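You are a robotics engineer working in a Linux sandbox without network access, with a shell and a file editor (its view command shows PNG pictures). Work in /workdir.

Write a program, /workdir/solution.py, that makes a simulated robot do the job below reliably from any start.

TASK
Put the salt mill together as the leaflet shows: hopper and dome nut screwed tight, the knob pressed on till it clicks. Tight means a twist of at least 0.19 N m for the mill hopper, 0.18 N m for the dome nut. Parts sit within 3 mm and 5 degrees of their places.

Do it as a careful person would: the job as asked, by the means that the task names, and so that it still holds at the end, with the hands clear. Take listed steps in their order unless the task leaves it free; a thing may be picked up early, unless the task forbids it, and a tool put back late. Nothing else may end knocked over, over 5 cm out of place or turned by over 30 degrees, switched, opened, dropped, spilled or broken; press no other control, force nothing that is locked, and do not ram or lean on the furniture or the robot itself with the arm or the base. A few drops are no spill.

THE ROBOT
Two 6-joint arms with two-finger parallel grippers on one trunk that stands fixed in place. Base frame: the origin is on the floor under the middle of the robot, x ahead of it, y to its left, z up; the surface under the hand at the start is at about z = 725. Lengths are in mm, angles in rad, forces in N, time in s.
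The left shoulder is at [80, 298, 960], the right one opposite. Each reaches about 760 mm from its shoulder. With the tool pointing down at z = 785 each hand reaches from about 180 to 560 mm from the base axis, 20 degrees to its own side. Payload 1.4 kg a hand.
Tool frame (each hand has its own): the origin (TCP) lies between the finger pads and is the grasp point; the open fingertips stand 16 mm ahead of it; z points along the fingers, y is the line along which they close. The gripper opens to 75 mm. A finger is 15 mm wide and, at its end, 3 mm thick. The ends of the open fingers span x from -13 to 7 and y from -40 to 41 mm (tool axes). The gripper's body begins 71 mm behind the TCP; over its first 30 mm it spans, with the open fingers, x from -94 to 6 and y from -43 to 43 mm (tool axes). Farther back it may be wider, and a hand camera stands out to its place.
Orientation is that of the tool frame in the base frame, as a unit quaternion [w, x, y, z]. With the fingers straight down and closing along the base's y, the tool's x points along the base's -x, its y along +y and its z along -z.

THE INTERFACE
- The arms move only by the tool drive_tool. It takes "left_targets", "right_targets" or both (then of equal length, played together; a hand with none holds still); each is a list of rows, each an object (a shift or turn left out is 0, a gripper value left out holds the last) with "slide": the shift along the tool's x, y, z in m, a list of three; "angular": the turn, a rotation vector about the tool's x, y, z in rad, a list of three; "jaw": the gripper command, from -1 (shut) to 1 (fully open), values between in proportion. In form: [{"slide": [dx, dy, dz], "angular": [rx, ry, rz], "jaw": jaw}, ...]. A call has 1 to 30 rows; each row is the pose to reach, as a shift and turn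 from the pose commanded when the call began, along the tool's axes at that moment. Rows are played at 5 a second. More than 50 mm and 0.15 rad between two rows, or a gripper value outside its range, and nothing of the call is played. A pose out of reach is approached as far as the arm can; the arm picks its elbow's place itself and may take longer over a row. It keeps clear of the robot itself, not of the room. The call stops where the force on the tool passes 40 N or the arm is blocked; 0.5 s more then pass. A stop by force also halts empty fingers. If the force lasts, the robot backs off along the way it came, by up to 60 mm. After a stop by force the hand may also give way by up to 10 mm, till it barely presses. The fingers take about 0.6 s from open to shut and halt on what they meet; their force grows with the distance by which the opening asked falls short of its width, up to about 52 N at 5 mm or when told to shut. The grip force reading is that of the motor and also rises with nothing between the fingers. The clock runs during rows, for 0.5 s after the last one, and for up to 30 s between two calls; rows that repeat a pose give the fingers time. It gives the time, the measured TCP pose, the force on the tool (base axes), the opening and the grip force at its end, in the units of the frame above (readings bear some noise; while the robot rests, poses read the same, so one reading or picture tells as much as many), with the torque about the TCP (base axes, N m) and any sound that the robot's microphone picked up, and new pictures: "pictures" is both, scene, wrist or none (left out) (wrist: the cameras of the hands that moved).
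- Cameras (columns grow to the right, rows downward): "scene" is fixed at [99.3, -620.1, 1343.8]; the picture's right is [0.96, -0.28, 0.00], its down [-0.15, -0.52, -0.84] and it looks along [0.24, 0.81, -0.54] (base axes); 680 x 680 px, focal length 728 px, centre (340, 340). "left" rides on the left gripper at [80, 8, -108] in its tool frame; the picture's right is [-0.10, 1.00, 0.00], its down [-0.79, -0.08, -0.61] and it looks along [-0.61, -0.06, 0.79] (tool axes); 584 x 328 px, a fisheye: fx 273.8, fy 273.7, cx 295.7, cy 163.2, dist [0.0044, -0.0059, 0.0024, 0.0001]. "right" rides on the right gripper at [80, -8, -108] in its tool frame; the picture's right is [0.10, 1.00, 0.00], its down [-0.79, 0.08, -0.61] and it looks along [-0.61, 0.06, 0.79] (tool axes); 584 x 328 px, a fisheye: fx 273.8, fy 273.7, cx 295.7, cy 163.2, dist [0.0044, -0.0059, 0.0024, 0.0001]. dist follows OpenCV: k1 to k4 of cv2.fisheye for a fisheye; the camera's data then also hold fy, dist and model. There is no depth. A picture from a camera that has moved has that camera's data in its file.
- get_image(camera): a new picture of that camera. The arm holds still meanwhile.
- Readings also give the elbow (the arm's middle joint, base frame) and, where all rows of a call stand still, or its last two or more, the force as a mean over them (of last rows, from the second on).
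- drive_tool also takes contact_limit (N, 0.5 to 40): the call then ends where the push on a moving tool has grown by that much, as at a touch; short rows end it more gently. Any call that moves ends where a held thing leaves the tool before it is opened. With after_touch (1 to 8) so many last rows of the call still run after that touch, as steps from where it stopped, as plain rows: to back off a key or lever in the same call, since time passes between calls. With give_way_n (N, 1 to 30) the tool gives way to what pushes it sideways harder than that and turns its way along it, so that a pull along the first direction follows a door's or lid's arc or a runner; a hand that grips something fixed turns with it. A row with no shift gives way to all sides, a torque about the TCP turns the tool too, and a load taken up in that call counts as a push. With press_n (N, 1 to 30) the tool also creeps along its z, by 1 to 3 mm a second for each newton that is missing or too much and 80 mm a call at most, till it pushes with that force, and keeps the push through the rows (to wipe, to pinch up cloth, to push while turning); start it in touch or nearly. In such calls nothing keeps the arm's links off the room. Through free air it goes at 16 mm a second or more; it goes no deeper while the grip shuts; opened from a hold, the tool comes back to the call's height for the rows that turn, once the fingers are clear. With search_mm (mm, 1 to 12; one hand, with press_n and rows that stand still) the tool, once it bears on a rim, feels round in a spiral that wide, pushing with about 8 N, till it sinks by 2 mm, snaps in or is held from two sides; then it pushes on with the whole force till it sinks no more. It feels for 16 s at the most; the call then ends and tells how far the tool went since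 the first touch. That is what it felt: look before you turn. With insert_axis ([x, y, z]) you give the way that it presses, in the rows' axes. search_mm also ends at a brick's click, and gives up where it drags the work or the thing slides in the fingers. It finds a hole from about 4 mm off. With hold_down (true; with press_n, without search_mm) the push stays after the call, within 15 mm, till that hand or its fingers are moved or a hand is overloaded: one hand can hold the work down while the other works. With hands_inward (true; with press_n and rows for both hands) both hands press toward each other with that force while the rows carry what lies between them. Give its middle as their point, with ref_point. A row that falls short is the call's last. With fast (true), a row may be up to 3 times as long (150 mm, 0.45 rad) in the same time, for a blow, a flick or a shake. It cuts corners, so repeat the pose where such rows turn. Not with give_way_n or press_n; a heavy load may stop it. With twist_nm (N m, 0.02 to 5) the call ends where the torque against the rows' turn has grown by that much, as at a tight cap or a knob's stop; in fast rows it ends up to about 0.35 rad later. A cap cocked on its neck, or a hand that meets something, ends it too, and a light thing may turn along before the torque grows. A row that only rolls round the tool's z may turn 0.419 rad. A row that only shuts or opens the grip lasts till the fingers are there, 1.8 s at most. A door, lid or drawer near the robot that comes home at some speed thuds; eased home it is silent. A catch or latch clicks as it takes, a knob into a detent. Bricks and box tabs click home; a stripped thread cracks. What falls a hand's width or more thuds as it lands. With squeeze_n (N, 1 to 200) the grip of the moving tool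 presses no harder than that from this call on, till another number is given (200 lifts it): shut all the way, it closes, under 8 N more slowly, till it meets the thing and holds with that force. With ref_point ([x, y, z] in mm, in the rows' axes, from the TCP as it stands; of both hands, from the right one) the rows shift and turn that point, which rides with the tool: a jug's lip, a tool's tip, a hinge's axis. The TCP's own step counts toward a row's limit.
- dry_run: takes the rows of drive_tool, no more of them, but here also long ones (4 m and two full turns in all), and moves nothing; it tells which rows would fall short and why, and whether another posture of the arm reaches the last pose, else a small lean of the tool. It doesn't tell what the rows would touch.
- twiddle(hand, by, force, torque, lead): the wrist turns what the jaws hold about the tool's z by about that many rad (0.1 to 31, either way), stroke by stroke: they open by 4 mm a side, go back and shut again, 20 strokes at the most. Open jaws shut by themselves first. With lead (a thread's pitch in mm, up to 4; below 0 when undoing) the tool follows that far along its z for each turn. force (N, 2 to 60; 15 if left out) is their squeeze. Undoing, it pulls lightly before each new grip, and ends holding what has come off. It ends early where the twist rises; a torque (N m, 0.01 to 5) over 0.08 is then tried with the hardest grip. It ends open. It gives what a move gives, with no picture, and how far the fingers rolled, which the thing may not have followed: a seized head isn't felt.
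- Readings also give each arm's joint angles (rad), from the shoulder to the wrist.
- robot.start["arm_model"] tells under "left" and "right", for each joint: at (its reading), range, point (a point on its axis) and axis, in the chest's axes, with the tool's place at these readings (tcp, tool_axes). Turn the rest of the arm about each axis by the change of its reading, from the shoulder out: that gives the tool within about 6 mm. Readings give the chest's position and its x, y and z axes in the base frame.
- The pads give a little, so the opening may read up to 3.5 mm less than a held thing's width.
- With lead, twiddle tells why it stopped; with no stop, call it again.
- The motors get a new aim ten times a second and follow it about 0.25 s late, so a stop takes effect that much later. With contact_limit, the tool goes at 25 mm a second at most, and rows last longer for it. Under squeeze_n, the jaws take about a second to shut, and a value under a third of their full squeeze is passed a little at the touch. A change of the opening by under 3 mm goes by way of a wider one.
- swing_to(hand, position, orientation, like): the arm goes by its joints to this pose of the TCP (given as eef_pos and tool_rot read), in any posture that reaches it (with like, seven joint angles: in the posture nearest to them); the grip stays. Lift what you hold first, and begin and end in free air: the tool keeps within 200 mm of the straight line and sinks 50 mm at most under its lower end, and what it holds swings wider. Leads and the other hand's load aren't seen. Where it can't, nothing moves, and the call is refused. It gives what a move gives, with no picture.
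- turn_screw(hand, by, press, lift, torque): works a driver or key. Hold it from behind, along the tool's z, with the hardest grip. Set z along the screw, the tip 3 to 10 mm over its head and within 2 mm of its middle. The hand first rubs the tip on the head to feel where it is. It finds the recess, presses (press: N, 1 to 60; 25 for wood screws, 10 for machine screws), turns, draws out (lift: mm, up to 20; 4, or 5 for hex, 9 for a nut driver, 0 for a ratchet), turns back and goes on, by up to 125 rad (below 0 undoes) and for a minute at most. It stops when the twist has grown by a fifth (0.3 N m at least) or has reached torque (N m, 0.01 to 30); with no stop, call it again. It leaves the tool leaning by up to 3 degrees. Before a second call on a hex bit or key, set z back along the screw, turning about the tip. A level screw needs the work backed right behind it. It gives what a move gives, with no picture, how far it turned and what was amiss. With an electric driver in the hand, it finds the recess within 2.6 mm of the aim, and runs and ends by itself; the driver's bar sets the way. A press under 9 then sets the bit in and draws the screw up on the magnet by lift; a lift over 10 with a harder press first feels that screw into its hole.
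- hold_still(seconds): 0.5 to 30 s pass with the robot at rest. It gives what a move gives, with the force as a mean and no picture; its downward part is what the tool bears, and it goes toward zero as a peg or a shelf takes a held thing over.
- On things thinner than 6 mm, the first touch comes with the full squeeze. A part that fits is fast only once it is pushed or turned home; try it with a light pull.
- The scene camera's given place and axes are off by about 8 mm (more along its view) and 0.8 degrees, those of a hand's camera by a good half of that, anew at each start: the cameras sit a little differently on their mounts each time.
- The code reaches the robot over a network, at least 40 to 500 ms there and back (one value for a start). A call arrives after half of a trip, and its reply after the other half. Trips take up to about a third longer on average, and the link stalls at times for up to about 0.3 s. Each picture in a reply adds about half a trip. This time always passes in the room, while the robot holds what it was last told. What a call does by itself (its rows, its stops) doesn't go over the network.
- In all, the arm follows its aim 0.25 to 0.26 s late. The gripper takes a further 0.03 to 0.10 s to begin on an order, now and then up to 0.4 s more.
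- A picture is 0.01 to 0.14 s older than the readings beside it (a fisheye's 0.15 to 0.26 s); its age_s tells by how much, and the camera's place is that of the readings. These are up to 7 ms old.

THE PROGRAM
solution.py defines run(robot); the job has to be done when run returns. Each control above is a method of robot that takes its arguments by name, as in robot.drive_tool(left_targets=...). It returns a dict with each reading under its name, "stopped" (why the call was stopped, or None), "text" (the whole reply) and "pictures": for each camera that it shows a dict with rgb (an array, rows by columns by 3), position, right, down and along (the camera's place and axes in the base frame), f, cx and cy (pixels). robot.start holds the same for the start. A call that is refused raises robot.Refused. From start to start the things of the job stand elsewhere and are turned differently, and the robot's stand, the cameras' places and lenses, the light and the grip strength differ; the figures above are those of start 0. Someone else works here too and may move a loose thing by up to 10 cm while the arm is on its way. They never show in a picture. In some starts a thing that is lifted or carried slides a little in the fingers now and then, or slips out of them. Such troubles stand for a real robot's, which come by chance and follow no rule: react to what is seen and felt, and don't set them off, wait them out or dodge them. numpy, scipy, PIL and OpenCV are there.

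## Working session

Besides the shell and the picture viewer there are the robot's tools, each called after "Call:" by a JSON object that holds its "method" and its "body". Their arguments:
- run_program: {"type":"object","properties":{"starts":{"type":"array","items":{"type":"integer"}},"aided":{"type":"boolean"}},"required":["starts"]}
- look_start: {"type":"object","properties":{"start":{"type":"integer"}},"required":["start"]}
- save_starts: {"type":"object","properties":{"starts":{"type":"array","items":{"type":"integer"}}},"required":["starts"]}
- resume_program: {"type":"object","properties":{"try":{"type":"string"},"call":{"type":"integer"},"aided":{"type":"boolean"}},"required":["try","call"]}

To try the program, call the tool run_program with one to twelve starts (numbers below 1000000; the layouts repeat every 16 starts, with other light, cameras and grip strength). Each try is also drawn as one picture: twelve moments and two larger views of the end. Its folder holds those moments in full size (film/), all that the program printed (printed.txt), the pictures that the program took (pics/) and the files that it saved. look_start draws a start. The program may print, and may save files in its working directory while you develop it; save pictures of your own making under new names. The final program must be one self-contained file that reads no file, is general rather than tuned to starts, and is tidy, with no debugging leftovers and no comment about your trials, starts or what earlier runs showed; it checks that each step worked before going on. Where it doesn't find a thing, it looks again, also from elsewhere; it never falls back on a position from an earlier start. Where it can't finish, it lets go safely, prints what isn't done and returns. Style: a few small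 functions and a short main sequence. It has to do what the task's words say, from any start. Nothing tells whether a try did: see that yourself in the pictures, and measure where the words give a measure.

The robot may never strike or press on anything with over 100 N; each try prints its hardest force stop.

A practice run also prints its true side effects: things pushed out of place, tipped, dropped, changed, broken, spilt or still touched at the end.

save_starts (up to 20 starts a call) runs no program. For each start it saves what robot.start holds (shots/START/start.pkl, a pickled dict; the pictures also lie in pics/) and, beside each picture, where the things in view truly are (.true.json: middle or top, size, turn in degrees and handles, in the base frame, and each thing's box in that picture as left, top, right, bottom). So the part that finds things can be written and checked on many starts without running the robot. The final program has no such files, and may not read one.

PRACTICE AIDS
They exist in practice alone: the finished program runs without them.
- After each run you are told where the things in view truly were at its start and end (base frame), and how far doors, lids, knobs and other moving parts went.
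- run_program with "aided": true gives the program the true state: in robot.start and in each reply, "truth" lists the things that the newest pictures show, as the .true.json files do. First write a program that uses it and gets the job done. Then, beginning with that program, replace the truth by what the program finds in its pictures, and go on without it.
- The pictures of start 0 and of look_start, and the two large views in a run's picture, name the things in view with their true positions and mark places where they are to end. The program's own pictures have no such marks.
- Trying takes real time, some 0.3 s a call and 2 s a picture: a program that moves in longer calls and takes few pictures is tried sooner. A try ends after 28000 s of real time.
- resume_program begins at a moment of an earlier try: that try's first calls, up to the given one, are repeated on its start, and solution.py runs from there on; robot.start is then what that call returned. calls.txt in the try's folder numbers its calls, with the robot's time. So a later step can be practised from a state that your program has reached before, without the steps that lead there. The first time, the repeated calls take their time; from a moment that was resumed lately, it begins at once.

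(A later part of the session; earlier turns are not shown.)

```bash
cd /workdir; ls; wc -l src/*.py dev/*.py; cat mk.sh; cat dev/rec.py; cat core.py
```

```text
G0.pkl
__pycache__
core.py
dev
lib0.py
mk.sh
old
pics
runs
shots
solution.py
src
start0
t.py
t2.py
util.py
v
  143 src/a_geometry.py
  226 src/b_camera.py
  208 src/c_shapes.py
  140 src/d_arm.py
   58 src/e_find.py
  192 src/f_bench.py
  152 src/g_hands.py
   23 dev/rec.py
   30 dev/x1.py
 1172 total
#!/bin/bash
cd /workdir; cat src/*.py dev/rec.py "$@" > solution.py; python3 -m py_compile solution.py


import pickle, time, os, sys, traceback
np.set_printoptions(precision=1, suppress=True, linewidth=200)
class Rec:
    def __init__(s, robot):
        s.robot=robot; s.start=robot.start; s.Refused=robot.Refused; s.calls=[]; s.notes=[]; s.t=0; s.truth={}
        s.see(robot.start)
    def see(s,r):
        s.t=r.get('time_s',s.t)
        for t in r.get('truth') or []: s.truth[t['name']]=t
    def __getattr__(s,name):
        f=getattr(s.robot,name)
        def call(**kw):
            r=f(**kw); s.see(r); s.calls.append((name,kw,r)); return r
        return call
    def note(s,tag,**kw): s.notes.append(dict(tag=tag,call=len(s.calls),**kw))
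    def dump(s): pickle.dump(dict(start=s.start,calls=s.calls,notes=s.notes),open('log.pkl','wb'))
def run(robot):
    rec=Rec(robot)
    try: main(rec)
    except Exception: traceback.print_exc(file=sys.stdout)
    finally: rec.dump()
from util import *
import time,sys,glob
exec(''.join(open(f).read() for f in sorted(glob.glob('/workdir/src/[a-y]_*.py'))))
np.set_printoptions(precision=2,suppress=True,linewidth=200)
def draw(v,pts_list,z,box=None,col=(0,255,0),gamma=1.0):
    u0,v0,u1,v1=box or (0,0,584,328)
    im=cv2.warpAffine(v.rgb,np.array([[z,0,-z*u0],[0,z,-z*v0]],float),(int(z*(u1-u0)),int(z*(v1-v0))),flags=cv2.INTER_CUBIC)
    if gamma!=1: im=(255*(im/255)**gamma).astype(np.uint8)
    for P in pts_list:
        for p in (v.pixels(np.asarray(P,float))-[u0,v0])*z: cv2.circle(im,tuple(int(round(x*16)) for x in p),10,col,-1,cv2.LINE_AA,4)
    return im
def side_view(v,c,w,z0,z1,s=5,gamma=0.8):
    "rectify onto the vertical plane through c that faces the camera; grid in mm"
    d=unit(np.r_[c[:2]-v.pose[:2,3],0]); r=np.cross(d,UP)
    a,b=np.meshgrid(np.arange(-w*s,w*s)/s,z1-np.arange((z1-z0)*s)/s)
    P=np.r_[c[:2],0]+a[...,None]*r+b[...,None]*UP; uv=v.pixels(P).astype(np.float32)
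    return (255*(cv2.remap(v.rgb,uv[...,0],uv[...,1],cv2.INTER_CUBIC)/255)**gamma).astype(np.uint8)
def top_view(v,c,w,s=5,yaw=0,gamma=0.8):
    a,b=np.meshgrid(np.arange(-w*s,w*s)/s,np.arange(-w*s,w*s)/s)
    P=apply(upright(c,yaw),np.stack([-b,-a,0*a],-1)); uv=v.pixels(P).astype(np.float32)
    return (255*(cv2.remap(v.rgb,uv[...,0],uv[...,1],cv2.INTER_CUBIC)/255)**gamma).astype(np.uint8)
def plane_view(v,o,ea,eb,a0,a1,b0,b1,s,gamma=0.8,tick=10,lines=False):
    a,b=np.meshgrid(a0+np.arange(int((a1-a0)*s))/s,b1-np.arange(int((b1-b0)*s))/s)
    uv=v.pixels(np.asarray(o,float)+a[...,None]*np.asarray(ea)+b[...,None]*np.asarray(eb)).astype(np.float32)
    im=(255*(cv2.remap(v.rgb,uv[...,0],uv[...,1],cv2.INTER_CUBIC)/255)**gamma).astype(np.uint8)
    A=range(int(np.ceil(a0/tick))*tick,int(a1)+1,tick); B=range(int(np.ceil(b0/tick))*tick,int(b1)+1,tick)
    for x in A:
        for y in B: cv2.circle(im,(int(round((x-a0)*s)),int(round((b1-y)*s))),1,(0,255,0),-1)
        if x%(2*tick)==0: cv2.putText(im,str(x),(int((x-a0)*s)-8,12),0,0.38,(0,0,255))
    for y in B:
        if y%(2*tick)==0: cv2.putText(im,str(y),(2,int((b1-y)*s)+4),0,0.38,(0,0,255))
    return im
NAMES={'base':'salt mill base','drawer':'mill drawer','burr ring':'burr ring','spindle':'mill spindle','spindle rest':'spindle rest','hopper':'mill hopper','lid':'hopper lid','collar':'thrust collar','crank':'mill crank','dome nut':'dome nut','knob':'crank knob'}
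def true_poses(T):
    out={}
    for n,k in NAMES.items():
        if k not in T: continue
        t=T[k]; yaw=np.radians(t['yaw']+(90 if n in('base','drawer') else 0))
        out[n]=upright([*t['centre'][:2],t['foot_top_z'][0]],yaw)@frame({'drawer':(12.5,0,0),'crank':(-32.5,0,0)}.get(n,(0,0,0)))
    return out
def crop(v,shape,pose,others=(),n=200,gamma=0.8):
    P,px,_=outline([(shape,pose)],v,list(others))
    if not len(P): return np.zeros((n,n,3),np.uint8)
    c=(px.max(0)+px.min(0))/2; r=(px.max(0)-px.min(0)).max()/2*1.2+4
    return cv2.resize(draw(v,[P],n/2/r,(c[0]-r,c[1]-r,c[0]+r,c[1]+r),gamma=gamma),(n,n))
def log(run): return pickle.load(open(f'/workdir/runs/{run}/log.pkl','rb'))
def all_truth(D,upto=None):
    T={}
    for r in [D['start']]+[c[2] for c in D['calls'][:upto]]:
        for t in r.get('truth') or []: T[t['name']]=t
    return T
def views_of(D,tags):
    return [View(n['side'],D['calls'][n['call']-1][2]['pictures'][n['side']],n['opening'],n.get('lag',-np.sign(n['aim']-n['q'])*BACKLASH),np.eye(4)) for n in D['notes'] if n['tag'] in tags]
```

```bash
cd /workdir; cat src/a_geometry.py src/b_camera.py
```

```text
from collections import namedtuple
from itertools import combinations, product

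import cv2
import numpy as np
from scipy.sparse import coo_matrix
from scipy.sparse.csgraph import connected_components
from scipy.spatial import ConvexHull
from scipy.spatial.distance import cdist
from scipy.spatial.transform import Rotation

TABLE = 725.0
UP = np.array([0.0, 0.0, 1.0])
SIGN = {"left": -1, "right": 1}


# ---------------------------------------------------------------- geometry

def rot(vector):
    return Rotation.from_rotvec(vector).as_matrix()


def rotvec(matrix):
    return Rotation.from_matrix(matrix).as_rotvec()


def turn(axis, angle):
    """Rotation about the x, y or z axis (0, 1 or 2)."""
    matrix, (i, j) = np.eye(3), ((1, 2), (2, 0), (0, 1))[axis]
    matrix[i, i] = matrix[j, j] = np.cos(angle)
    matrix[j, i], matrix[i, j] = np.sin(angle), -np.sin(angle)
    return matrix


def frame(position=(0, 0, 0), rotation=np.eye(3)):
    pose = np.eye(4)
    pose[:3, :3], pose[:3, 3] = rotation, position
    return pose


def upright(position, yaw=0.0):
    return frame(position, turn(2, yaw))


def tool(position, yaw=0.0, pitch=0.0, roll=0.0):
    """Tool pose: fingers down, leaning forward by pitch and heading along yaw (degrees)."""
    yaw, pitch, roll = np.radians([yaw, pitch, roll])
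    return frame(position, turn(2, yaw) @ turn(1, np.pi - pitch) @ turn(0, roll))


def tool_angles(pose):
    return Rotation.from_matrix(pose[:3, :3] * [-1, 1, -1]).as_euler("ZYX", degrees=True) * [1, -1, -1]


def moved(pose, shift):
    return frame(shift) @ pose


def apply(pose, points):
    return np.asarray(points, float) @ pose[:3, :3].T + pose[:3, 3]


def inverse(pose):
    return frame(-pose[:3, :3].T @ pose[:3, 3], pose[:3, :3].T)


def heading(pose):
    return np.arctan2(pose[1, 0], pose[0, 0])


def wrap(angle, period=2 * np.pi):
    return (angle + period / 2) % period - period / 2


def tilt(pose):
    return np.arccos(np.clip(pose[2, 2], -1, 1))


def unit(vectors):
    return vectors / np.maximum(np.linalg.norm(vectors, axis=-1, keepdims=True), 1e-9)


def skew(vectors):
    return np.cross(np.eye(3), vectors[..., None, :])


# ---------------------------------------------------------------- the arm's kinematics

LINKS = np.array([(0, 0, 0), (20, 0, 0), (0, 0, 264), (-60, 0, 245), (0, 0, 73.9), (0, 0, 0), (44, 0, 166.4)])
AXES = (2, 1, 1, 1, 0, 2)
LOWEST = np.array([-1.6, -1.45, 0.45, -1.47, 0.12, -1.98])
HIGHEST = np.array([1.9, 1.95, 2.9, 1.47, 3.02, 1.98])
MASSES = ((1.5, (0, 0, 130)), (1.0, (-55, 0, 125)), (0.5, (-50, 0, 55)), (0.4, (0, 0, 0)), (0.65, (5, 0, 75)))


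def shoulder(side):
    return np.array([60.0, -300.0 * SIGN[side], 960.0])


def senses(side):
    return np.array([SIGN[side], 1, 1, 1, SIGN[side], SIGN[side]])


def chain(side, q):
    """Frames of the six links and of the tool."""
    angles = senses(side) * (q - [0, 0, 0, 0, np.pi / 2, 0])
    frames = [frame(shoulder(side))]
    for link, axis, angle in zip(LINKS, AXES, angles):
        frames.append(frames[-1] @ frame(link, turn(axis, angle)))
    return np.array(frames[1:] + [frames[-1] @ frame(LINKS[6])])


def jacobian(side, frames, point):
    axes = frames[range(6), :3, AXES] * senses(side)[:, None]
    return np.vstack([np.cross(axes, point - frames[:6, :3, 3]).T, axes.T])


def gravity_torque(side, frames):
    torque = np.zeros(6)
    for link, (mass, centre) in enumerate(MASSES, 1):
        torque[:link + 1] -= 0.00981 * mass * jacobian(side, frames, apply(frames[link], centre))[2, :link + 1]
    return torque


def joints_for(side, pose):
    """Joint angles for a tool pose; beyond its reach the elbow is straight."""
    wrist = apply(pose, -LINKS[6]) - shoulder(side)
    azimuth = np.arctan2(wrist[1], wrist[0])
    local = turn(2, -azimuth) @ pose[:3, :3]
    swing, lean = -np.arcsin(np.clip(local[1, 2], -1, 1)), np.arctan2(local[0, 2], local[2, 2]) % (2 * np.pi)
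    roll = heading(turn(0, -swing) @ turn(1, -lean) @ local)
    out = np.hypot(*wrist[:2]) - LINKS[1, 0] - LINKS[4, 2] * np.sin(lean)
    high = wrist[2] - LINKS[4, 2] * np.cos(lean)
    upper, fore = np.linalg.norm(LINKS[2:4], axis=1)
    bend = np.arccos(np.clip((out ** 2 + high ** 2 - upper ** 2 - fore ** 2) / (2 * upper * fore), -1, 1))
    lift = np.arctan2(out, high) - np.arctan2(fore * np.sin(bend), upper + fore * np.cos(bend))
    elbow = bend + np.arctan2(-LINKS[3, 0], LINKS[3, 2])
    return senses(side) * [azimuth, lift, elbow, lean - lift - elbow, swing, roll] + [0, 0, 0, 0, np.pi / 2, 0]


def slack(q):
    """How far the joints are from their limits (rad)."""
    return min(np.min(q - LOWEST), np.min(HIGHEST - q))


# ---------------------------------------------------------------- hand cameras and calibration by sight

# An arm's errors: joint offsets (rad), sag (rad per N m), camera shift (mm) and camera turn (rad).
USUAL_ERRORS = np.r_[np.zeros(7), 0.0008, 0.001, 0.008, 0.01, np.zeros(7)]
ERROR_SPREAD = np.r_[0.03, 0.01, 0.01, 0.04, 0.04, 0.06, 1e-6, 0.0005, 0.001, 0.004, 0.005, 1e-6, 6, 4, 6, [0.006] * 3]
PLAY = np.array([0.0025, 0.002, 0.002, 0.0025, 0.003, 0.003])
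SIFT = cv2.SIFT_create(contrastThreshold=0.012, enable_precise_upscale=True)


def camera_mount(side):
    along = unit(np.array([-0.6083, 0.0608 * SIGN[side], 0.7914]))
    right = unit(np.cross(along, -UP)) * -1
    return frame((79.6, -7.96 * SIGN[side], -107.6), np.array([right, np.cross(along, right), along]).T)


def true_joints(side, q, errors):
    return q + errors[:6] + errors[6:12] * gravity_torque(side, chain(side, q))


def finger_corners(opening, sign):
    tip = [(x, sign * (opening / 2 + y), 16) for x in (-6, 6) for y in (0, 3)]
    root = [(x, sign * (opening / 2 + y), -62) for x in (-90, 6) for y in (0, 24)]
    return np.array(tip + root, float)


class View:
    """A picture of a hand camera, with the pose from which it was taken."""

    def __init__(self, side, picture, opening, lag, stand):
        self.side, self.rgb, self.opening, self.stand = side, picture["rgb"], opening, stand
        self.focal = np.array([picture["f"], picture["fy"]])
        self.centre = np.array([picture["cx"], picture["cy"]])
        self.bend = np.r_[np.array(picture["dist"])[::-1], 1.0]
        axes = Rotation.from_matrix(np.array([picture["right"], picture["down"], picture["along"]]).T).as_matrix()
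        self.q = joints_for(side, frame(picture["position"], axes) @ inverse(camera_mount(side))) + lag
        self.load = gravity_torque(side, chain(side, self.q))
        self.play = np.zeros(6)
        self.place(USUAL_ERRORS)
        self.tones = cv2.GaussianBlur(np.sqrt(self.rgb.astype(np.float32) + 10), (0, 0), 0.6)
        self.free = self.free_of_hand()
        keys, words = SIFT.detectAndCompute(cv2.cvtColor(self.rgb, cv2.COLOR_RGB2GRAY), self.free)
        self.spots = np.array([key.pt for key in keys]).reshape(-1, 2)
        self.words = np.sqrt(words / words.sum(1, keepdims=True)) if keys else np.zeros((0, 128), np.float32)

    def place(self, errors):
        """Sets the pose of hand and camera; returns its derivative by the arm's errors."""
        frames = self.stand @ chain(self.side, self.q + errors[:6] + errors[6:12] * self.load + self.play)
        self.hand, mount = frames[6], camera_mount(self.side)
        self.pose = self.hand @ frame(mount[:3, 3] + errors[12:15], rot(errors[15:]) @ mount[:3, :3])
        joints = jacobian(self.side, frames, self.pose[:3, 3])
        return np.hstack([joints, joints * self.load, np.kron(np.eye(2), self.hand[:3, :3])])

    def pixels(self, points):
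        local = (points - self.pose[:3, 3]) @ self.pose[:3, :3]
        off = np.maximum(np.hypot(local[..., 0], local[..., 1]), 1e-9)
        angle = np.arctan2(off, local[..., 2])
        return local[..., :2] * (angle * np.polyval(self.bend, angle ** 2) / off)[..., None] * self.focal + self.centre

    def slopes(self, points):
        """Derivative of the pixels by the points."""
        return np.stack([self.pixels(points + 0.01 * step) - self.pixels(points) for step in np.eye(3)], -1) * 100

    def rays(self, pixels):
        flat = (pixels - self.centre) / self.focal
        angle = bent = np.linalg.norm(flat, axis=-1, keepdims=True)
        for _ in range(3):
            angle = bent / np.polyval(self.bend, angle ** 2)
        return np.concatenate([unit(flat) * np.sin(angle), np.cos(angle)], -1) @ self.pose[:3, :3].T

    def shows(self, pixels):
        size = np.array(self.rgb.shape[1::-1])
        return (np.abs(pixels - size / 2) < size / 2 - 8).all(-1) & (np.linalg.norm(pixels - self.centre, axis=-1) < 275)

    def colour(self, points):
        """Median log of red and of blue over green at the points that are in view."""
        pixels = self.pixels(points)
        tones = self.tones[tuple(pixels[self.shows(pixels)].astype(int).T[::-1])]
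        return np.median(2 * np.log(tones[:, ::2] / tones[:, 1:2]), 0) if len(tones) else np.zeros(2)

    def sees(self, points):
        """Which points are in the picture and clear of the hand."""
        pixels = self.pixels(points)
        seen = self.shows(pixels)
        seen[seen] = self.free[tuple(pixels[seen].astype(int).T[::-1])]
        return seen

    def cover(self, points, margin=0):
        """Mask of the convex hull of points."""
        mask = np.zeros(self.rgb.shape[:2], np.uint8)
        cv2.fillConvexPoly(mask, cv2.convexHull(np.round(self.pixels(points)).astype(np.int32)), 1)
        return cv2.dilate(mask, np.ones((2 * margin + 1,) * 2, np.uint8))

    def free_of_hand(self, margin=12):
        rows, columns = np.indices(self.rgb.shape[:2])
        free = (np.hypot(columns - self.centre[0], rows - self.centre[1]) < 285).astype(np.uint8)
        body = [(x, y, -60) for x in (-90, 6) for y in np.linspace(-50, 50, 5)] + [(10, y, -100) for y in (-50, 50)]
        for corners in (finger_corners(self.opening, 1), finger_corners(self.opening, -1), body):
            free &= 1 - self.cover(apply(self.hand, corners), margin)
        return free


def alike(words, others, allowed=None):
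    """Index pairs of features that clearly match each other."""
    distance = np.sqrt(np.maximum(2 - 2 * words @ others.T, 0))
    if min(distance.shape) < 2:
        return np.zeros(0, int), np.zeros(0, int)
    if allowed is not None:
        distance[~allowed] = 0.7
    best, (first, second) = distance.argmin(1), np.partition(distance, 1, 1)[:, :2].T
    good = np.nonzero((first < 0.75 * second) & (distance.argmin(0)[best] == np.arange(len(best))))[0]
    return good, best[good]


def tracks_in(views):
    """Features seen in three views or more, as rows of (track, view, feature)."""
    starts = np.cumsum([0] + [len(view.spots) for view in views])
    links = []
    for i, j in combinations(range(len(views)), 2):
        a, b = alike(views[i].words, views[j].words)
        if len(a) >= 16:
            rays = [view.rays(view.spots[k]) @ view.pose[:3, :3] for view, k in ((views[i], a), (views[j], b))]
            _, fits = cv2.findEssentialMat(*[r[:, :2] / r[:, 2:] for r in rays], np.eye(3), cv2.RANSAC, 0.99, 0.004)
            if fits is not None and fits.sum() >= 14:
                links.append(np.c_[starts[i] + a, starts[j] + b][fits.ravel() > 0])
    links = np.vstack(links)
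    _, track = connected_components(coo_matrix((np.ones(len(links)), links.T), (starts[-1],) * 2), directed=False)
    owner = np.searchsorted(starts, np.arange(starts[-1]), "right") - 1
    size = np.bincount(track)
    good = (size >= 3) & (np.bincount(np.unique(np.c_[track, owner], axis=0)[:, 0]) == size)
    keep = np.nonzero(good[track])[0]
    return np.unique(track[keep], return_inverse=True)[1], owner[keep], keep - starts[owner[keep]]


def sightings(view, points, spots, scale):
    """Robustly weighted pixel errors, with their derivatives by the points and by the camera's pose."""
    miss = view.pixels(points) - spots
    weight = 2.5 / (1 + (miss ** 2).sum(1) / scale ** 2) ** (0.5 if scale > 1 else 1)
    by_point = view.slopes(points) * weight[:, None, None]
    by_pose = np.concatenate([-by_point, by_point @ skew(points - view.pose[:3, 3])], 2)
    return miss * weight[:, None], by_point, by_pose


class Sight:
    """Landmarks of the room, and the errors of both arms as their cameras reveal them."""

    def __init__(self, views):
        self.errors = {side: USUAL_ERRORS for side in SIGN}
        track, owner, feature = tracks_in(views)
        seen = [(track[owner == k], view.spots[feature[owner == k]]) for k, view in enumerate(views)]
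        lines, ends = np.zeros((track.max() + 1, 3, 3)) + 1e-3 * np.eye(3), np.zeros((track.max() + 1, 3, 1))
        for view, (index, spots) in zip(views, seen):
            rays = view.rays(spots)
            across = np.eye(3) - rays[:, :, None] * rays[:, None, :]
            lines[index] += across
            ends[index] += across @ view.pose[:3, 3:]
        self.points = np.linalg.solve(lines, ends + 1e-3 * np.array([[500], [0], [TABLE]]))[..., 0]
        for step in range(22):
            spread = self.adjust(views, seen, max(0.8, 25 * 0.78 ** step))
        self.spread = {side: spread[18 * k:18 * k + 18, 18 * k:18 * k + 18] for k, side in enumerate(SIGN)}
        self.remember(views, seen, [view.words[feature[owner == k]] for k, view in enumerate(views)])

    def adjust(self, views, seen, scale):
        """One step of bundle adjustment."""
        count, size = len(views), 36 + 6 * len(views)
        poses, pull = np.zeros((6 * count, 6 * count)), np.zeros(6 * count)
        points, drag = np.zeros((len(self.points), 3, 3)) + 1e-5 * np.eye(3), np.zeros((len(self.points), 3))
        mixed, by_error = np.zeros((len(self.points), 3, 6 * count)), np.zeros((6 * count, size))
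        for k, (view, (index, spots)) in enumerate(zip(views, seen)):
            own, arm = slice(6 * k, 6 * k + 6), 18 * list(SIGN).index(view.side)
            by_error[own, arm:arm + 18] = view.place(self.errors[view.side])
            by_error[own, 36 + 6 * k:42 + 6 * k] = by_error[own, arm:arm + 6]
            miss, by_point, by_pose = sightings(view, self.points[index], spots, scale)
            poses[own, own] = np.einsum("nij,nik->jk", by_pose, by_pose)
            pull[own] = np.einsum("nij,ni->j", by_pose, miss)
            points[index] += by_point.transpose(0, 2, 1) @ by_point
            drag[index] += np.einsum("nij,ni->nj", by_point, miss)
            mixed[index, :, own] = by_point.transpose(0, 2, 1) @ by_pose
        solved = np.linalg.solve(points, np.concatenate([mixed, drag[..., None]], 2))
        reduced = np.c_[poses, pull] - mixed.reshape(-1, 6 * count).T @ solved.reshape(-1, 6 * count + 1)
        prior = np.r_[ERROR_SPREAD, ERROR_SPREAD, np.tile(PLAY, count)] ** -2
        state = np.concatenate(list(self.errors.values()) + [view.play for view in views])
        spread = np.linalg.inv(by_error.T @ reduced[:, :-1] @ by_error + np.diag(prior))
        step = -spread @ (by_error.T @ reduced[:, -1] + prior * (state - np.r_[USUAL_ERRORS, USUAL_ERRORS, np.zeros(6 * count)]))
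        self.points -= solved @ np.r_[by_error @ step, 1]
        self.errors = dict(zip(SIGN, (state + step)[:36].reshape(2, 18)))
        for view, play in zip(views, (state + step)[36:].reshape(-1, 6)):
            view.play = play
            view.place(self.errors[view.side])
        return spread

    def remember(self, views, seen, words):
        """Keeps the landmarks that are well placed, each with its looks from all views."""
        kept, firmness = [], np.zeros((len(self.points), 3, 3))
        for view, (index, spots), word in zip(views, seen, words):
            good = np.linalg.norm(view.pixels(self.points[index]) - spots, axis=1) < 1.0
            slopes = view.slopes(self.points[index[good]])
            firmness[index[good]] += slopes.transpose(0, 2, 1) @ slopes
            kept.append((index[good], word[good]))
        index, word = map(np.concatenate, zip(*kept))
        firm = (np.linalg.eigvalsh(firmness)[:, 0] > 0.01) & (np.bincount(index, minlength=len(firmness)) >= 3)
        self.owner, self.words = index[firm[index]], word[firm[index]]

    def locate(self, view):
        """Finds a new view's true pose from the landmarks, and learns the arm's errors further."""
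        errors, prior = self.errors[view.side], np.diag(np.r_[np.zeros(18), PLAY ** -2])
        prior[:18, :18] = np.linalg.inv(self.spread[view.side])
        view.place(errors)
        points = self.points[self.owner]
        distance = np.sqrt(np.maximum(2 - 2 * view.words @ self.words.T, 0))
        distance[cdist(view.spots, view.pixels(points)) > 14] = 1
        good = np.nonzero(distance.min(1) < 0.5)[0]
        points, spots, change = points[distance[good].argmin(1)], view.spots[good], np.zeros(24)
        for scale in (8, 5, 3, 2, 1.2, 0.9, 0.9, 0.9):
            by_error = view.place(errors + change[:18])
            miss, _, by_pose = sightings(view, points, spots, scale)
            slopes = 0.5 * by_pose.reshape(-1, 6) @ np.c_[by_error, by_error[:, :6]]
            spread = np.linalg.inv(slopes.T @ slopes + prior)
            change -= spread @ (slopes.T @ miss.ravel() * 0.5 + prior @ change)
            view.play = change[18:]
        self.errors[view.side] = errors + change[:18]
        self.spread[view.side] = spread[:18, :18]
        view.place(self.errors[view.side])
        view.support = int((np.linalg.norm(view.pixels(points) - spots, axis=1) < 1.2).sum())
        return view
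```

```bash
cd /workdir; cat src/c_shapes.py src/d_arm.py
```

```text
# ---------------------------------------------------------------- shapes

def pairs(curve):
    return np.stack([curve[:-1], curve[1:]], 1)


class Lathe:
    """A solid of revolution; its profile runs from the foot outward and up, as (radius, height)."""

    def __init__(self, profile, pose=np.eye(4), sharp=0.6):
        self.profile, self.pose, self.sharp = np.array(profile, float), pose, sharp
        (_, low), (radius, high) = self.profile.min(0), self.profile.max(0)
        self.corners = apply(pose, list(product((-radius, radius), (-radius, radius), (low, high))))
        self.corner = np.array([0, low - 40])
        width, height = ((self.profile.max(0) + 40 - self.corner) * 4).astype(int)
        inside = np.zeros((height, width), np.uint8)
        cv2.fillPoly(inside, [np.round((self.profile - self.corner) * 4).astype(np.int32)], 1)
        self.field = (cv2.distanceTransform(1 - inside, cv2.DIST_L2, 5) - cv2.distanceTransform(inside, cv2.DIST_L2, 5)).T / 4

    def distance(self, points):
        local = apply(inverse(self.pose), points)
        cell = (np.stack([np.hypot(local[..., 0], local[..., 1]), local[..., 2]], -1) - self.corner) * 4 + 0.5
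        near = np.clip(cell, 0, np.array(self.field.shape) - 1)
        return self.field[near[..., 0].astype(int), near[..., 1].astype(int)] + np.abs(cell - near).max(-1) / 4

    def edges(self, eye, step):
        """Short lines, as pairs of points, that show as edges from the eye: sharp rims and the outline."""
        eye, lines = apply(inverse(self.pose), eye), [np.zeros((0, 2, 3))]
        spokes = lambda angle, at: np.stack(np.broadcast_arrays(at[0] * np.cos(angle), at[0] * np.sin(angle), at[1]), -1)
        grazing = lambda at, way: at[0] * way[1] + (eye[2] - at[1]) * way[0]
        bearing, away = np.arctan2(eye[1], eye[0]), np.hypot(*eye[:2]) + 1e-6
        ends = np.roll(self.profile, -1, 0)
        ways = unit(ends - self.profile)
        for start, end, way, before in zip(self.profile, ends, ways, np.roll(ways, 1, 0)):
            if start[0] > 0:
                angles = np.linspace(0, 2 * np.pi, int(6.3 * start[0] / step) + 6)
                facing = [away * np.cos(angles[1:] - angles[1] / 2) * w[1] > grazing(start, w) for w in (way, before)]
                lines.append(pairs(spokes(bearing + angles, start))[(facing[0] != facing[1]) | (way @ before < self.sharp)])
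            if way[1] > 0.1:
                at = np.linspace(start, end, int(np.linalg.norm(end - start) / step) + 2).T
                side = grazing(at, way) / (away * way[1])
                if np.abs(side).max() < 1:
                    lines += [pairs(spokes(bearing + sign * np.arccos(side), at)) for sign in (-1, 1)]
        return apply(self.pose, np.vstack(lines))


class Hull:
    """A convex solid given by its corners."""

    def __init__(self, corners):
        self.corners = np.array(corners, float)
        hull = ConvexHull(self.corners)
        self.planes = np.unique(hull.equations.round(6), axis=0)
        self.lines = {tuple(sorted(np.delete(corner, k))) for face, corner in enumerate(hull.simplices) for k in range(3)
                      if hull.equations[face, :3] @ hull.equations[hull.neighbors[face, k], :3] < 0.9}

    def distance(self, points):
        return (points @ self.planes[:, :3].T + self.planes[:, 3]).max(-1)

    def edges(self, eye, step):
        ends = [self.corners[list(line)] for line in self.lines]
        return np.vstack([pairs(np.linspace(a, b, int(np.linalg.norm(b - a) / step) + 2)) for a, b in ends])


def box(xs, ys, zs):
    return Hull(list(product(xs, ys, zs)))


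def ring(inner, outer, low, high, pose=np.eye(4)):
    return Lathe([(inner, low), (outer, low), (outer, high), (inner, high)], pose)


def dome(radius, low, high):
    return [(radius * np.cos(a), low + (high - low) * np.sin(a)) for a in np.linspace(0, np.pi / 2, 7)[:-1]] + [(0, high)]


class Shape:
    """Several solids. tint is the log of red and of blue over green, compared with the table's."""

    def __init__(self, *solids, tint=None):
        self.solids, self.tint = solids, tint
        corners = np.vstack([solid.corners for solid in solids])
        self.low, self.high = corners.min(0), corners.max(0)
        self.middle, self.half = (self.low + self.high) / 2, (self.high - self.low) / 2
        scattered = np.random.default_rng(0).uniform(self.low, self.high, (3000, 3))
        self.inside = scattered[self.distance(scattered, 1) < -0.5][:120]

    def distance(self, points, reach):
        nearest = (np.abs(points - self.middle) - self.half).max(-1)
        near = nearest < reach
        if near.any():
            nearest[near] = np.min([solid.distance(points[near]) for solid in self.solids], 0)
        return nearest


def distance_to(things, points, reach=1):
    """Distance of points from the nearest of things (pairs of shape and pose); it is exact within reach."""
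    nearest = np.full(np.shape(points)[:-1], 999.0)
    for shape, pose in things:
        nearest = np.minimum(nearest, shape.distance(apply(inverse(pose), points), reach))
    return nearest


# Each part has its origin in the middle of its foot; the base's bay and the drawer's front face -x.
SHAPES = {
    "base": Shape(box((-58, 58), (-58, 58), (0, 10)), box((-45, 45), (29, 45), (10, 50)), box((-45, 45), (-45, -29), (10, 50)),
                  box((35, 45), (-29, 29), (10, 50)), box((-45, 45), (-45, 45), (50, 64)), box((-49, 49), (-49, 49), (64, 70)),
                  Lathe([(18.2, 70), (23.7, 70), (23.7, 80.7), (22.4, 82), (19.5, 82), (18.2, 80.7)], sharp=0.8)),
    "hopper": Shape(ring(25.1, 28.7, 0, 55), tint=(0.39, -0.35)),
    "drawer": Shape(box((-39, 39), (23, 28), (0, 36)), box((-39, 39), (-28, -23), (0, 36)), box((34, 39), (-23, 23), (0, 36)),
                    box((-39, 34), (-23, 23), (0, 4)), box((-45, -39), (-35, 35), (0, 42)),
                    Lathe([(0, 0), (2.5, 0), (2.5, 9), (8, 10), (8, 16), (5, 19), (0, 19)], frame((-45, 0, 21), turn(1, -np.pi / 2)))),
    "lid": Shape(Lathe([(6.8, 0), (24.3, 0), (24.3, 5), (28.8, 5), (28.8, 9), (13, 9), (13, 23.5), (6.8, 23.5)]), tint=(-0.26, 0.35)),
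    "burr ring": Shape(ring(12.4, 17.7, 0, 19.5), tint=(-0.18, 0.24)),
    "collar": Shape(ring(5, 16.6, 0, 9), tint=(0.66, 0.32)),
    "crank": Shape(ring(4.4, 12.2, 0, 10), box((11, 77.5), (-6, 6), (0, 5)), ring(0, 3.2, 5, 20, frame((70, 0, 0))), tint=(-0.21, 0.39)),
    "spindle rest": Shape(box((-30, 30), (-30, 30), (0, 15.5)), tint=(-0.08, 0.05)),
    "spindle": Shape(Lathe([(0, 0), (2.5, 0), (2.5, 10), (11.5, 10), (6, 26), (6, 87), (4.4, 87), (4.4, 109), (2.9, 109), (2.9, 121), (0, 121)])),
    "dome nut": Shape(Lathe([(0, 0), (13.1, 0)] + dome(13.1, 10, 20)), tint=(0.02, -0.45)),
    "knob": Shape(Lathe([(0, 0), (10.6, 0), (13, 9), (14.5, 17)] + dome(14.8, 22, 34)), tint=(-0.07, 0.0)),
}
FINGER = [(x, y, z) for z, xs, ys in ((16, (-3, 7), (0, 2)), (-55, (-70, 7), (0, 26))) for x in xs for y in ys]
FINGERS = {sign: Shape(Hull(np.array(FINGER) * [1, sign, 1])) for sign in (-1, 1)}
PALM = Shape(box((-94, 7), (-70, 70), (-110, -52)), box((-75, -13), (-31, 31), (-195, -110)))


def hand_shapes(pose, opening):
    return [(PALM, pose)] + [(FINGERS[sign], pose @ frame((0, sign * opening / 2, 0))) for sign in (-1, 1)]


# ---------------------------------------------------------------- fitting shapes to pictures

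SIGHT_LINE = np.r_[1.2, 2.2, np.arange(3.5, 40, 2.5), np.arange(42, 150, 5)][:, None, None]


def edges_of(shape, pose, eye, step):
    return apply(pose, np.vstack([solid.edges(apply(inverse(pose), eye), step) for solid in shape.solids])).transpose(1, 0, 2)


def outline(things, view, others):
    """Points on the visible edges of things, with their pixels and the edges' normals there."""
    eye = view.pose[:3, 3]
    starts, ends = np.hstack([edges_of(shape, pose, eye, max(np.linalg.norm(eye - pose[:3, 3]) / 90, shape.half.min() / 7))
                              for shape, pose in things])
    points = (starts + ends) / 2
    pixels, along = view.pixels(points), view.pixels(ends) - view.pixels(starts)
    seen = view.shows(pixels) & (np.linalg.norm(along, axis=1) > 0.8)
    line = points[seen] + SIGHT_LINE * unit(eye - points[seen])
    seen[seen] = ((distance_to(things + others, line) > -0.6).all(0)
                  & (distance_to(hand_shapes(view.hand, view.opening), line[2:]) > 0.7).all(0))
    return points[seen], pixels[seen], unit(along[seen]) @ [[0, 1], [-1, 0]]


def edge_strength(view, pixels, normals, reach):
    """How strongly the picture shows an edge at half-pixel steps along the normals, from 0 to 1."""
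    offsets = np.arange(-2 * reach - 1, 2 * reach + 2)[:, None] / 2
    lines = [pixels[:, None] + offsets * normals[:, None] + side * normals[:, None, ::-1] * [1, -1] for side in (-1.2, 0, 1.2)]
    colours = sum(cv2.remap(view.tones, line.astype(np.float32), None, cv2.INTER_CUBIC) for line in lines) / 3
    change = np.linalg.norm(colours[:, 2:] - colours[:, :-2], axis=2)
    return change / (change + 0.5)


def fit(things, views, spread, others, pivot, axes=np.eye(3)):
    """Fits things as one body to the edges in views. spread is the uncertainty: 3 shifts along axes, 3 turns about pivot.

    Returns the body's motion, and the share of the expected edges that were found, less what chance would give.
    """
    spread, motion = np.maximum(spread, 1e-5), np.eye(4)
    change, chance = np.zeros(6), np.random.default_rng(0)
    for reach, scales in ((16, (1, 1, 0.5, 0.25, 0.1)), (8, (0.2, 0.1)), (4, ())):
        slopes, strengths = [], []
        for view in views:
            points, pixels, normals = outline([(shape, motion @ pose) for shape, pose in things], view, others)
            if len(points):
                across = np.einsum("ni,nij->nj", normals, view.slopes(points))
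                slopes.append(np.c_[across @ axes, np.cross(points - pivot - axes @ change[:3], across) @ axes])
                strengths.append(edge_strength(view, pixels, normals, reach))
        if sum(map(len, slopes)) < 12:
            return np.eye(4), 0.0
        slopes, strengths = np.vstack(slopes), np.vstack(strengths)
        step = np.zeros(6)
        for scale in scales:
            tries = step + np.r_[np.zeros((1, 6)), chance.normal(size=(1200, 6))] * spread * scale
            cells = np.clip(np.round(2 * (tries @ slopes.T + reach)), 0, 4 * reach).astype(int)
            scores = strengths[np.arange(len(slopes)), cells].mean(1) - 0.004 * (((change + tries) / spread) ** 2).sum(1)
            step = tries[scores.argmax()]
        step, share = snap(slopes, strengths, step, change, spread)
        change = change + step
        motion = frame(pivot + axes @ change[:3], rot(axes @ change[3:])) @ frame(-pivot)
    return motion, share


def snap(slopes, strengths, step, change, spread):
    """Refines a step of the pose so that each point falls on the nearest edge."""
    before, middle, after = strengths[:, :-2], strengths[:, 1:-1], strengths[:, 2:]
    peaks = np.where((middle > before) & (middle >= after), middle, 0)
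    places = np.arange(middle.shape[1]) - middle.shape[1] // 2 + (after - before) / np.maximum(4 * middle - 2 * before - 2 * after, 1e-6)
    rows = np.arange(len(slopes))
    for width in (1.4, 1.0, 0.8, 0.7, 0.7):
        misses = places / 2 - (slopes @ step)[:, None]
        pulls = peaks ** 2 * np.exp(-0.5 * (misses / width) ** 2)
        miss, weight = misses[rows, pulls.argmax(1)], pulls.max(1) * 4
        step = step + np.linalg.solve(slopes.T @ (slopes * weight[:, None]) + np.diag(spread ** -2),
                                      slopes.T @ (weight * miss) - (change + step) / spread ** 2)
    clear = peaks > 0.3
    return step, (clear & (np.abs(misses) < 0.8)).any(1).mean() - 1.6 * (clear & (np.abs(misses) > 0.8)).mean()


# ---------------------------------------------------------------- moving a soft arm

STIFFNESS = np.array([80.0, 80, 80, 40, 10, 10])
FRICTION = np.array([0.004, 0.022, 0.015, 0.0145, 0.0118, 0.0133])
BACKLASH = np.array([0.0027, 0.001, 0.0, 0.0005, 0.0023, 0.0015])


class Trouble(Exception):
    """A step did not go as planned; it may be tried again."""


def between(start, end, step):
    """Poses on the straight way from start to end."""
    a, b = tool_angles(start), tool_angles(end)
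    count = int(max(np.linalg.norm(end[:3, 3] - start[:3, 3]) / step, np.linalg.norm(b - a) / 5)) + 1
    return [tool(row[:3], *row[3:]) for row in np.linspace(np.r_[start[:3, 3], a], np.r_[end[:3, 3], b], count + 1)[1:]]


class Arm:
    """One arm. Poses are true ones; q are the motors' readings and aim is their command."""

    def __init__(self, robot, side):
        self.robot, self.side = robot, side
        self.stand, self.errors, self.play, self.lag = np.eye(4), USUAL_ERRORS, np.zeros(6), np.zeros(6)
        self.q, self.held, self.grip = np.zeros(6), None, None
        self.read(robot.start)
        self.relax()

    def read(self, reply):
        rotation = Rotation.from_quat(np.roll(reply[f"{self.side}_tool_rot"], -1)).as_matrix()
        q = joints_for(self.side, frame(reply[f"{self.side}_eef_pos"], rotation))
        self.lag = np.clip(self.lag - (q - self.q), -BACKLASH, BACKLASH)
        self.play = self.play * np.exp(-4 * np.abs(q - self.q).max())
        self.q, self.opening, self.text = q, reply[f"{self.side}_grip_width"], reply["text"]

    def relax(self):
        """Commands the pose in which the arm stands, which ends any push and makes the command known."""
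        self.aim = np.clip(self.q, LOWEST - 0.04, HIGHEST + 0.04)
        pose = chain(self.side, self.aim)[6]
        quaternion = np.roll(Rotation.from_matrix(pose[:3, :3]).as_quat(), 1)
        self.read(self.robot.swing_to(hand=self.side, position=pose[:3, 3].tolist(), orientation=quaternion.tolist()))

    @property
    def joints(self):
        return true_joints(self.side, self.q + self.lag, self.errors) + self.play

    @property
    def pose(self):
        return self.frames(self.joints)[6]

    def frames(self, joints):
        return self.stand @ chain(self.side, joints)

    def joints_at(self, pose):
        return joints_for(self.side, inverse(self.stand) @ pose)

    def readings_at(self, pose):
        joints = self.joints_at(pose)
        q = joints - (self.joints - self.q)
        return q + joints - self.play - true_joints(self.side, q + self.lag, self.errors)

    def lead(self, q, force, torque=(0, 0, 0)):
        """By how much the command must lead the joints for the hand to exert a force (N) and torque (N m)."""
        frames = self.frames(q + self.joints - self.q)
        return jacobian(self.side, frames, frames[6, :3, 3]).T @ np.r_[np.array(force) / 1000, torque] / STIFFNESS

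    def drive(self, aims, opening=None, **options):
        """Plays joint commands as rows."""
        jaw = {} if opening is None else {"jaw": float(np.clip(opening / 37.5 - 1, -1, 1))}
        aims = np.clip(aims, LOWEST - 0.04, HIGHEST + 0.04)
        for first in range(0, len(aims), 30):
            part, back = aims[first:first + 30], inverse(chain(self.side, self.aim)[6])
            steps = [back @ chain(self.side, aim)[6] for aim in part]
            rows = [{"slide": (step[:3, 3] / 1000).tolist(), "angular": rotvec(step[:3, :3]).tolist(), **jaw} for step in steps]
            reply = self.robot.drive_tool(**{f"{self.side}_targets": rows}, **options)
            self.read(reply)
            self.aim = part[-1]
            if reply["stopped"]:
                self.relax()
                raise Trouble(reply["stopped"])

    def aims_for(self, poses):
        """Commands that lead each joint through poses by its friction."""
        aims, expected = [self.aim], self.q
        for q in map(self.readings_at, poses):
            way = np.sign(q - expected) * (np.abs(q - expected) > 0.002)
            kept = np.clip(aims[-1], expected - FRICTION, expected + FRICTION)
            aims.append(np.where(way, q + way * (FRICTION + BACKLASH) + np.abs(way) * self.lag, kept))
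            expected = np.where(way, q, expected)
        return aims[1:]

    def smoothed(self, aims):
        """Puts in commands between those that are too far apart for a row."""
        rows = [self.aim]
        for aim in aims:
            step = inverse(chain(self.side, rows[-1])[6]) @ chain(self.side, aim)[6]
            count = int(max(np.linalg.norm(step[:3, 3]) / 44, np.linalg.norm(rotvec(step[:3, :3])) / 0.135)) + 1
            rows += list(np.linspace(rows[-1], aim, count + 1)[1:])
        return rows[1:]

    def follow(self, poses, opening=None, force=(0, 0, 0), rest=1):
        aims = [aim + self.lead(aim, force) for aim in self.aims_for(poses)]
        self.drive(self.smoothed(aims + aims[-1:] * rest), opening)

    def go(self, pose, step=25, **how):
        self.follow(between(self.pose, pose, step), **how)

    def rise(self, height, step=10):
        self.go(moved(self.pose, height * UP), step)

    def jaws(self, opening, **options):
        self.drive([self.aim] * 2, opening, **options)

    def nudge(self, change):
        """Turns joints by a small change, pushing on where they stick."""
        way = np.sign(change) * (np.abs(change) > 0.001)
        least = way * (self.q + change) + 0.7 * FRICTION
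        aim = np.where(way, way * np.maximum(way * (self.aim + change), least), self.aim)
        self.drive(self.smoothed([aim, aim]))

    def settle(self, goal, point=(0, 0, 0), tolerance=0.5, height=2.0, tries=10):
        """Brings a point of the hand to where the goal has it; the last millimetres are made by the wrist."""
        for _ in range(tries):
            frames = self.frames(self.joints)
            miss = apply(goal, point) - apply(frames[6], point)
            twist = rotvec(goal[:3, :3] @ frames[6, :3, :3].T)
            if np.hypot(*miss[:2]) < tolerance and abs(miss[2]) < height and np.abs(twist).max() < 0.025:
                return
            weights = np.r_[1 / tolerance, 1 / tolerance, 1 / height, [50] * 3]
            slopes = jacobian(self.side, frames, apply(frames[6], point)) * weights[:, None]
            wanted, free = np.r_[miss, twist] * weights, [3, 4, 5]
            change = np.linalg.lstsq(slopes[:, free], wanted, rcond=None)[0]
            if np.abs(wanted - slopes[:, free] @ change).max() > 0.95:
                free, change = range(6), np.linalg.solve(slopes, wanted)
            self.nudge(np.eye(6)[:, free] @ change)

    def picture(self):
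        return View(self.side, self.robot.get_image(camera=self.side)["pictures"][self.side], self.opening, self.lag, self.stand)
```

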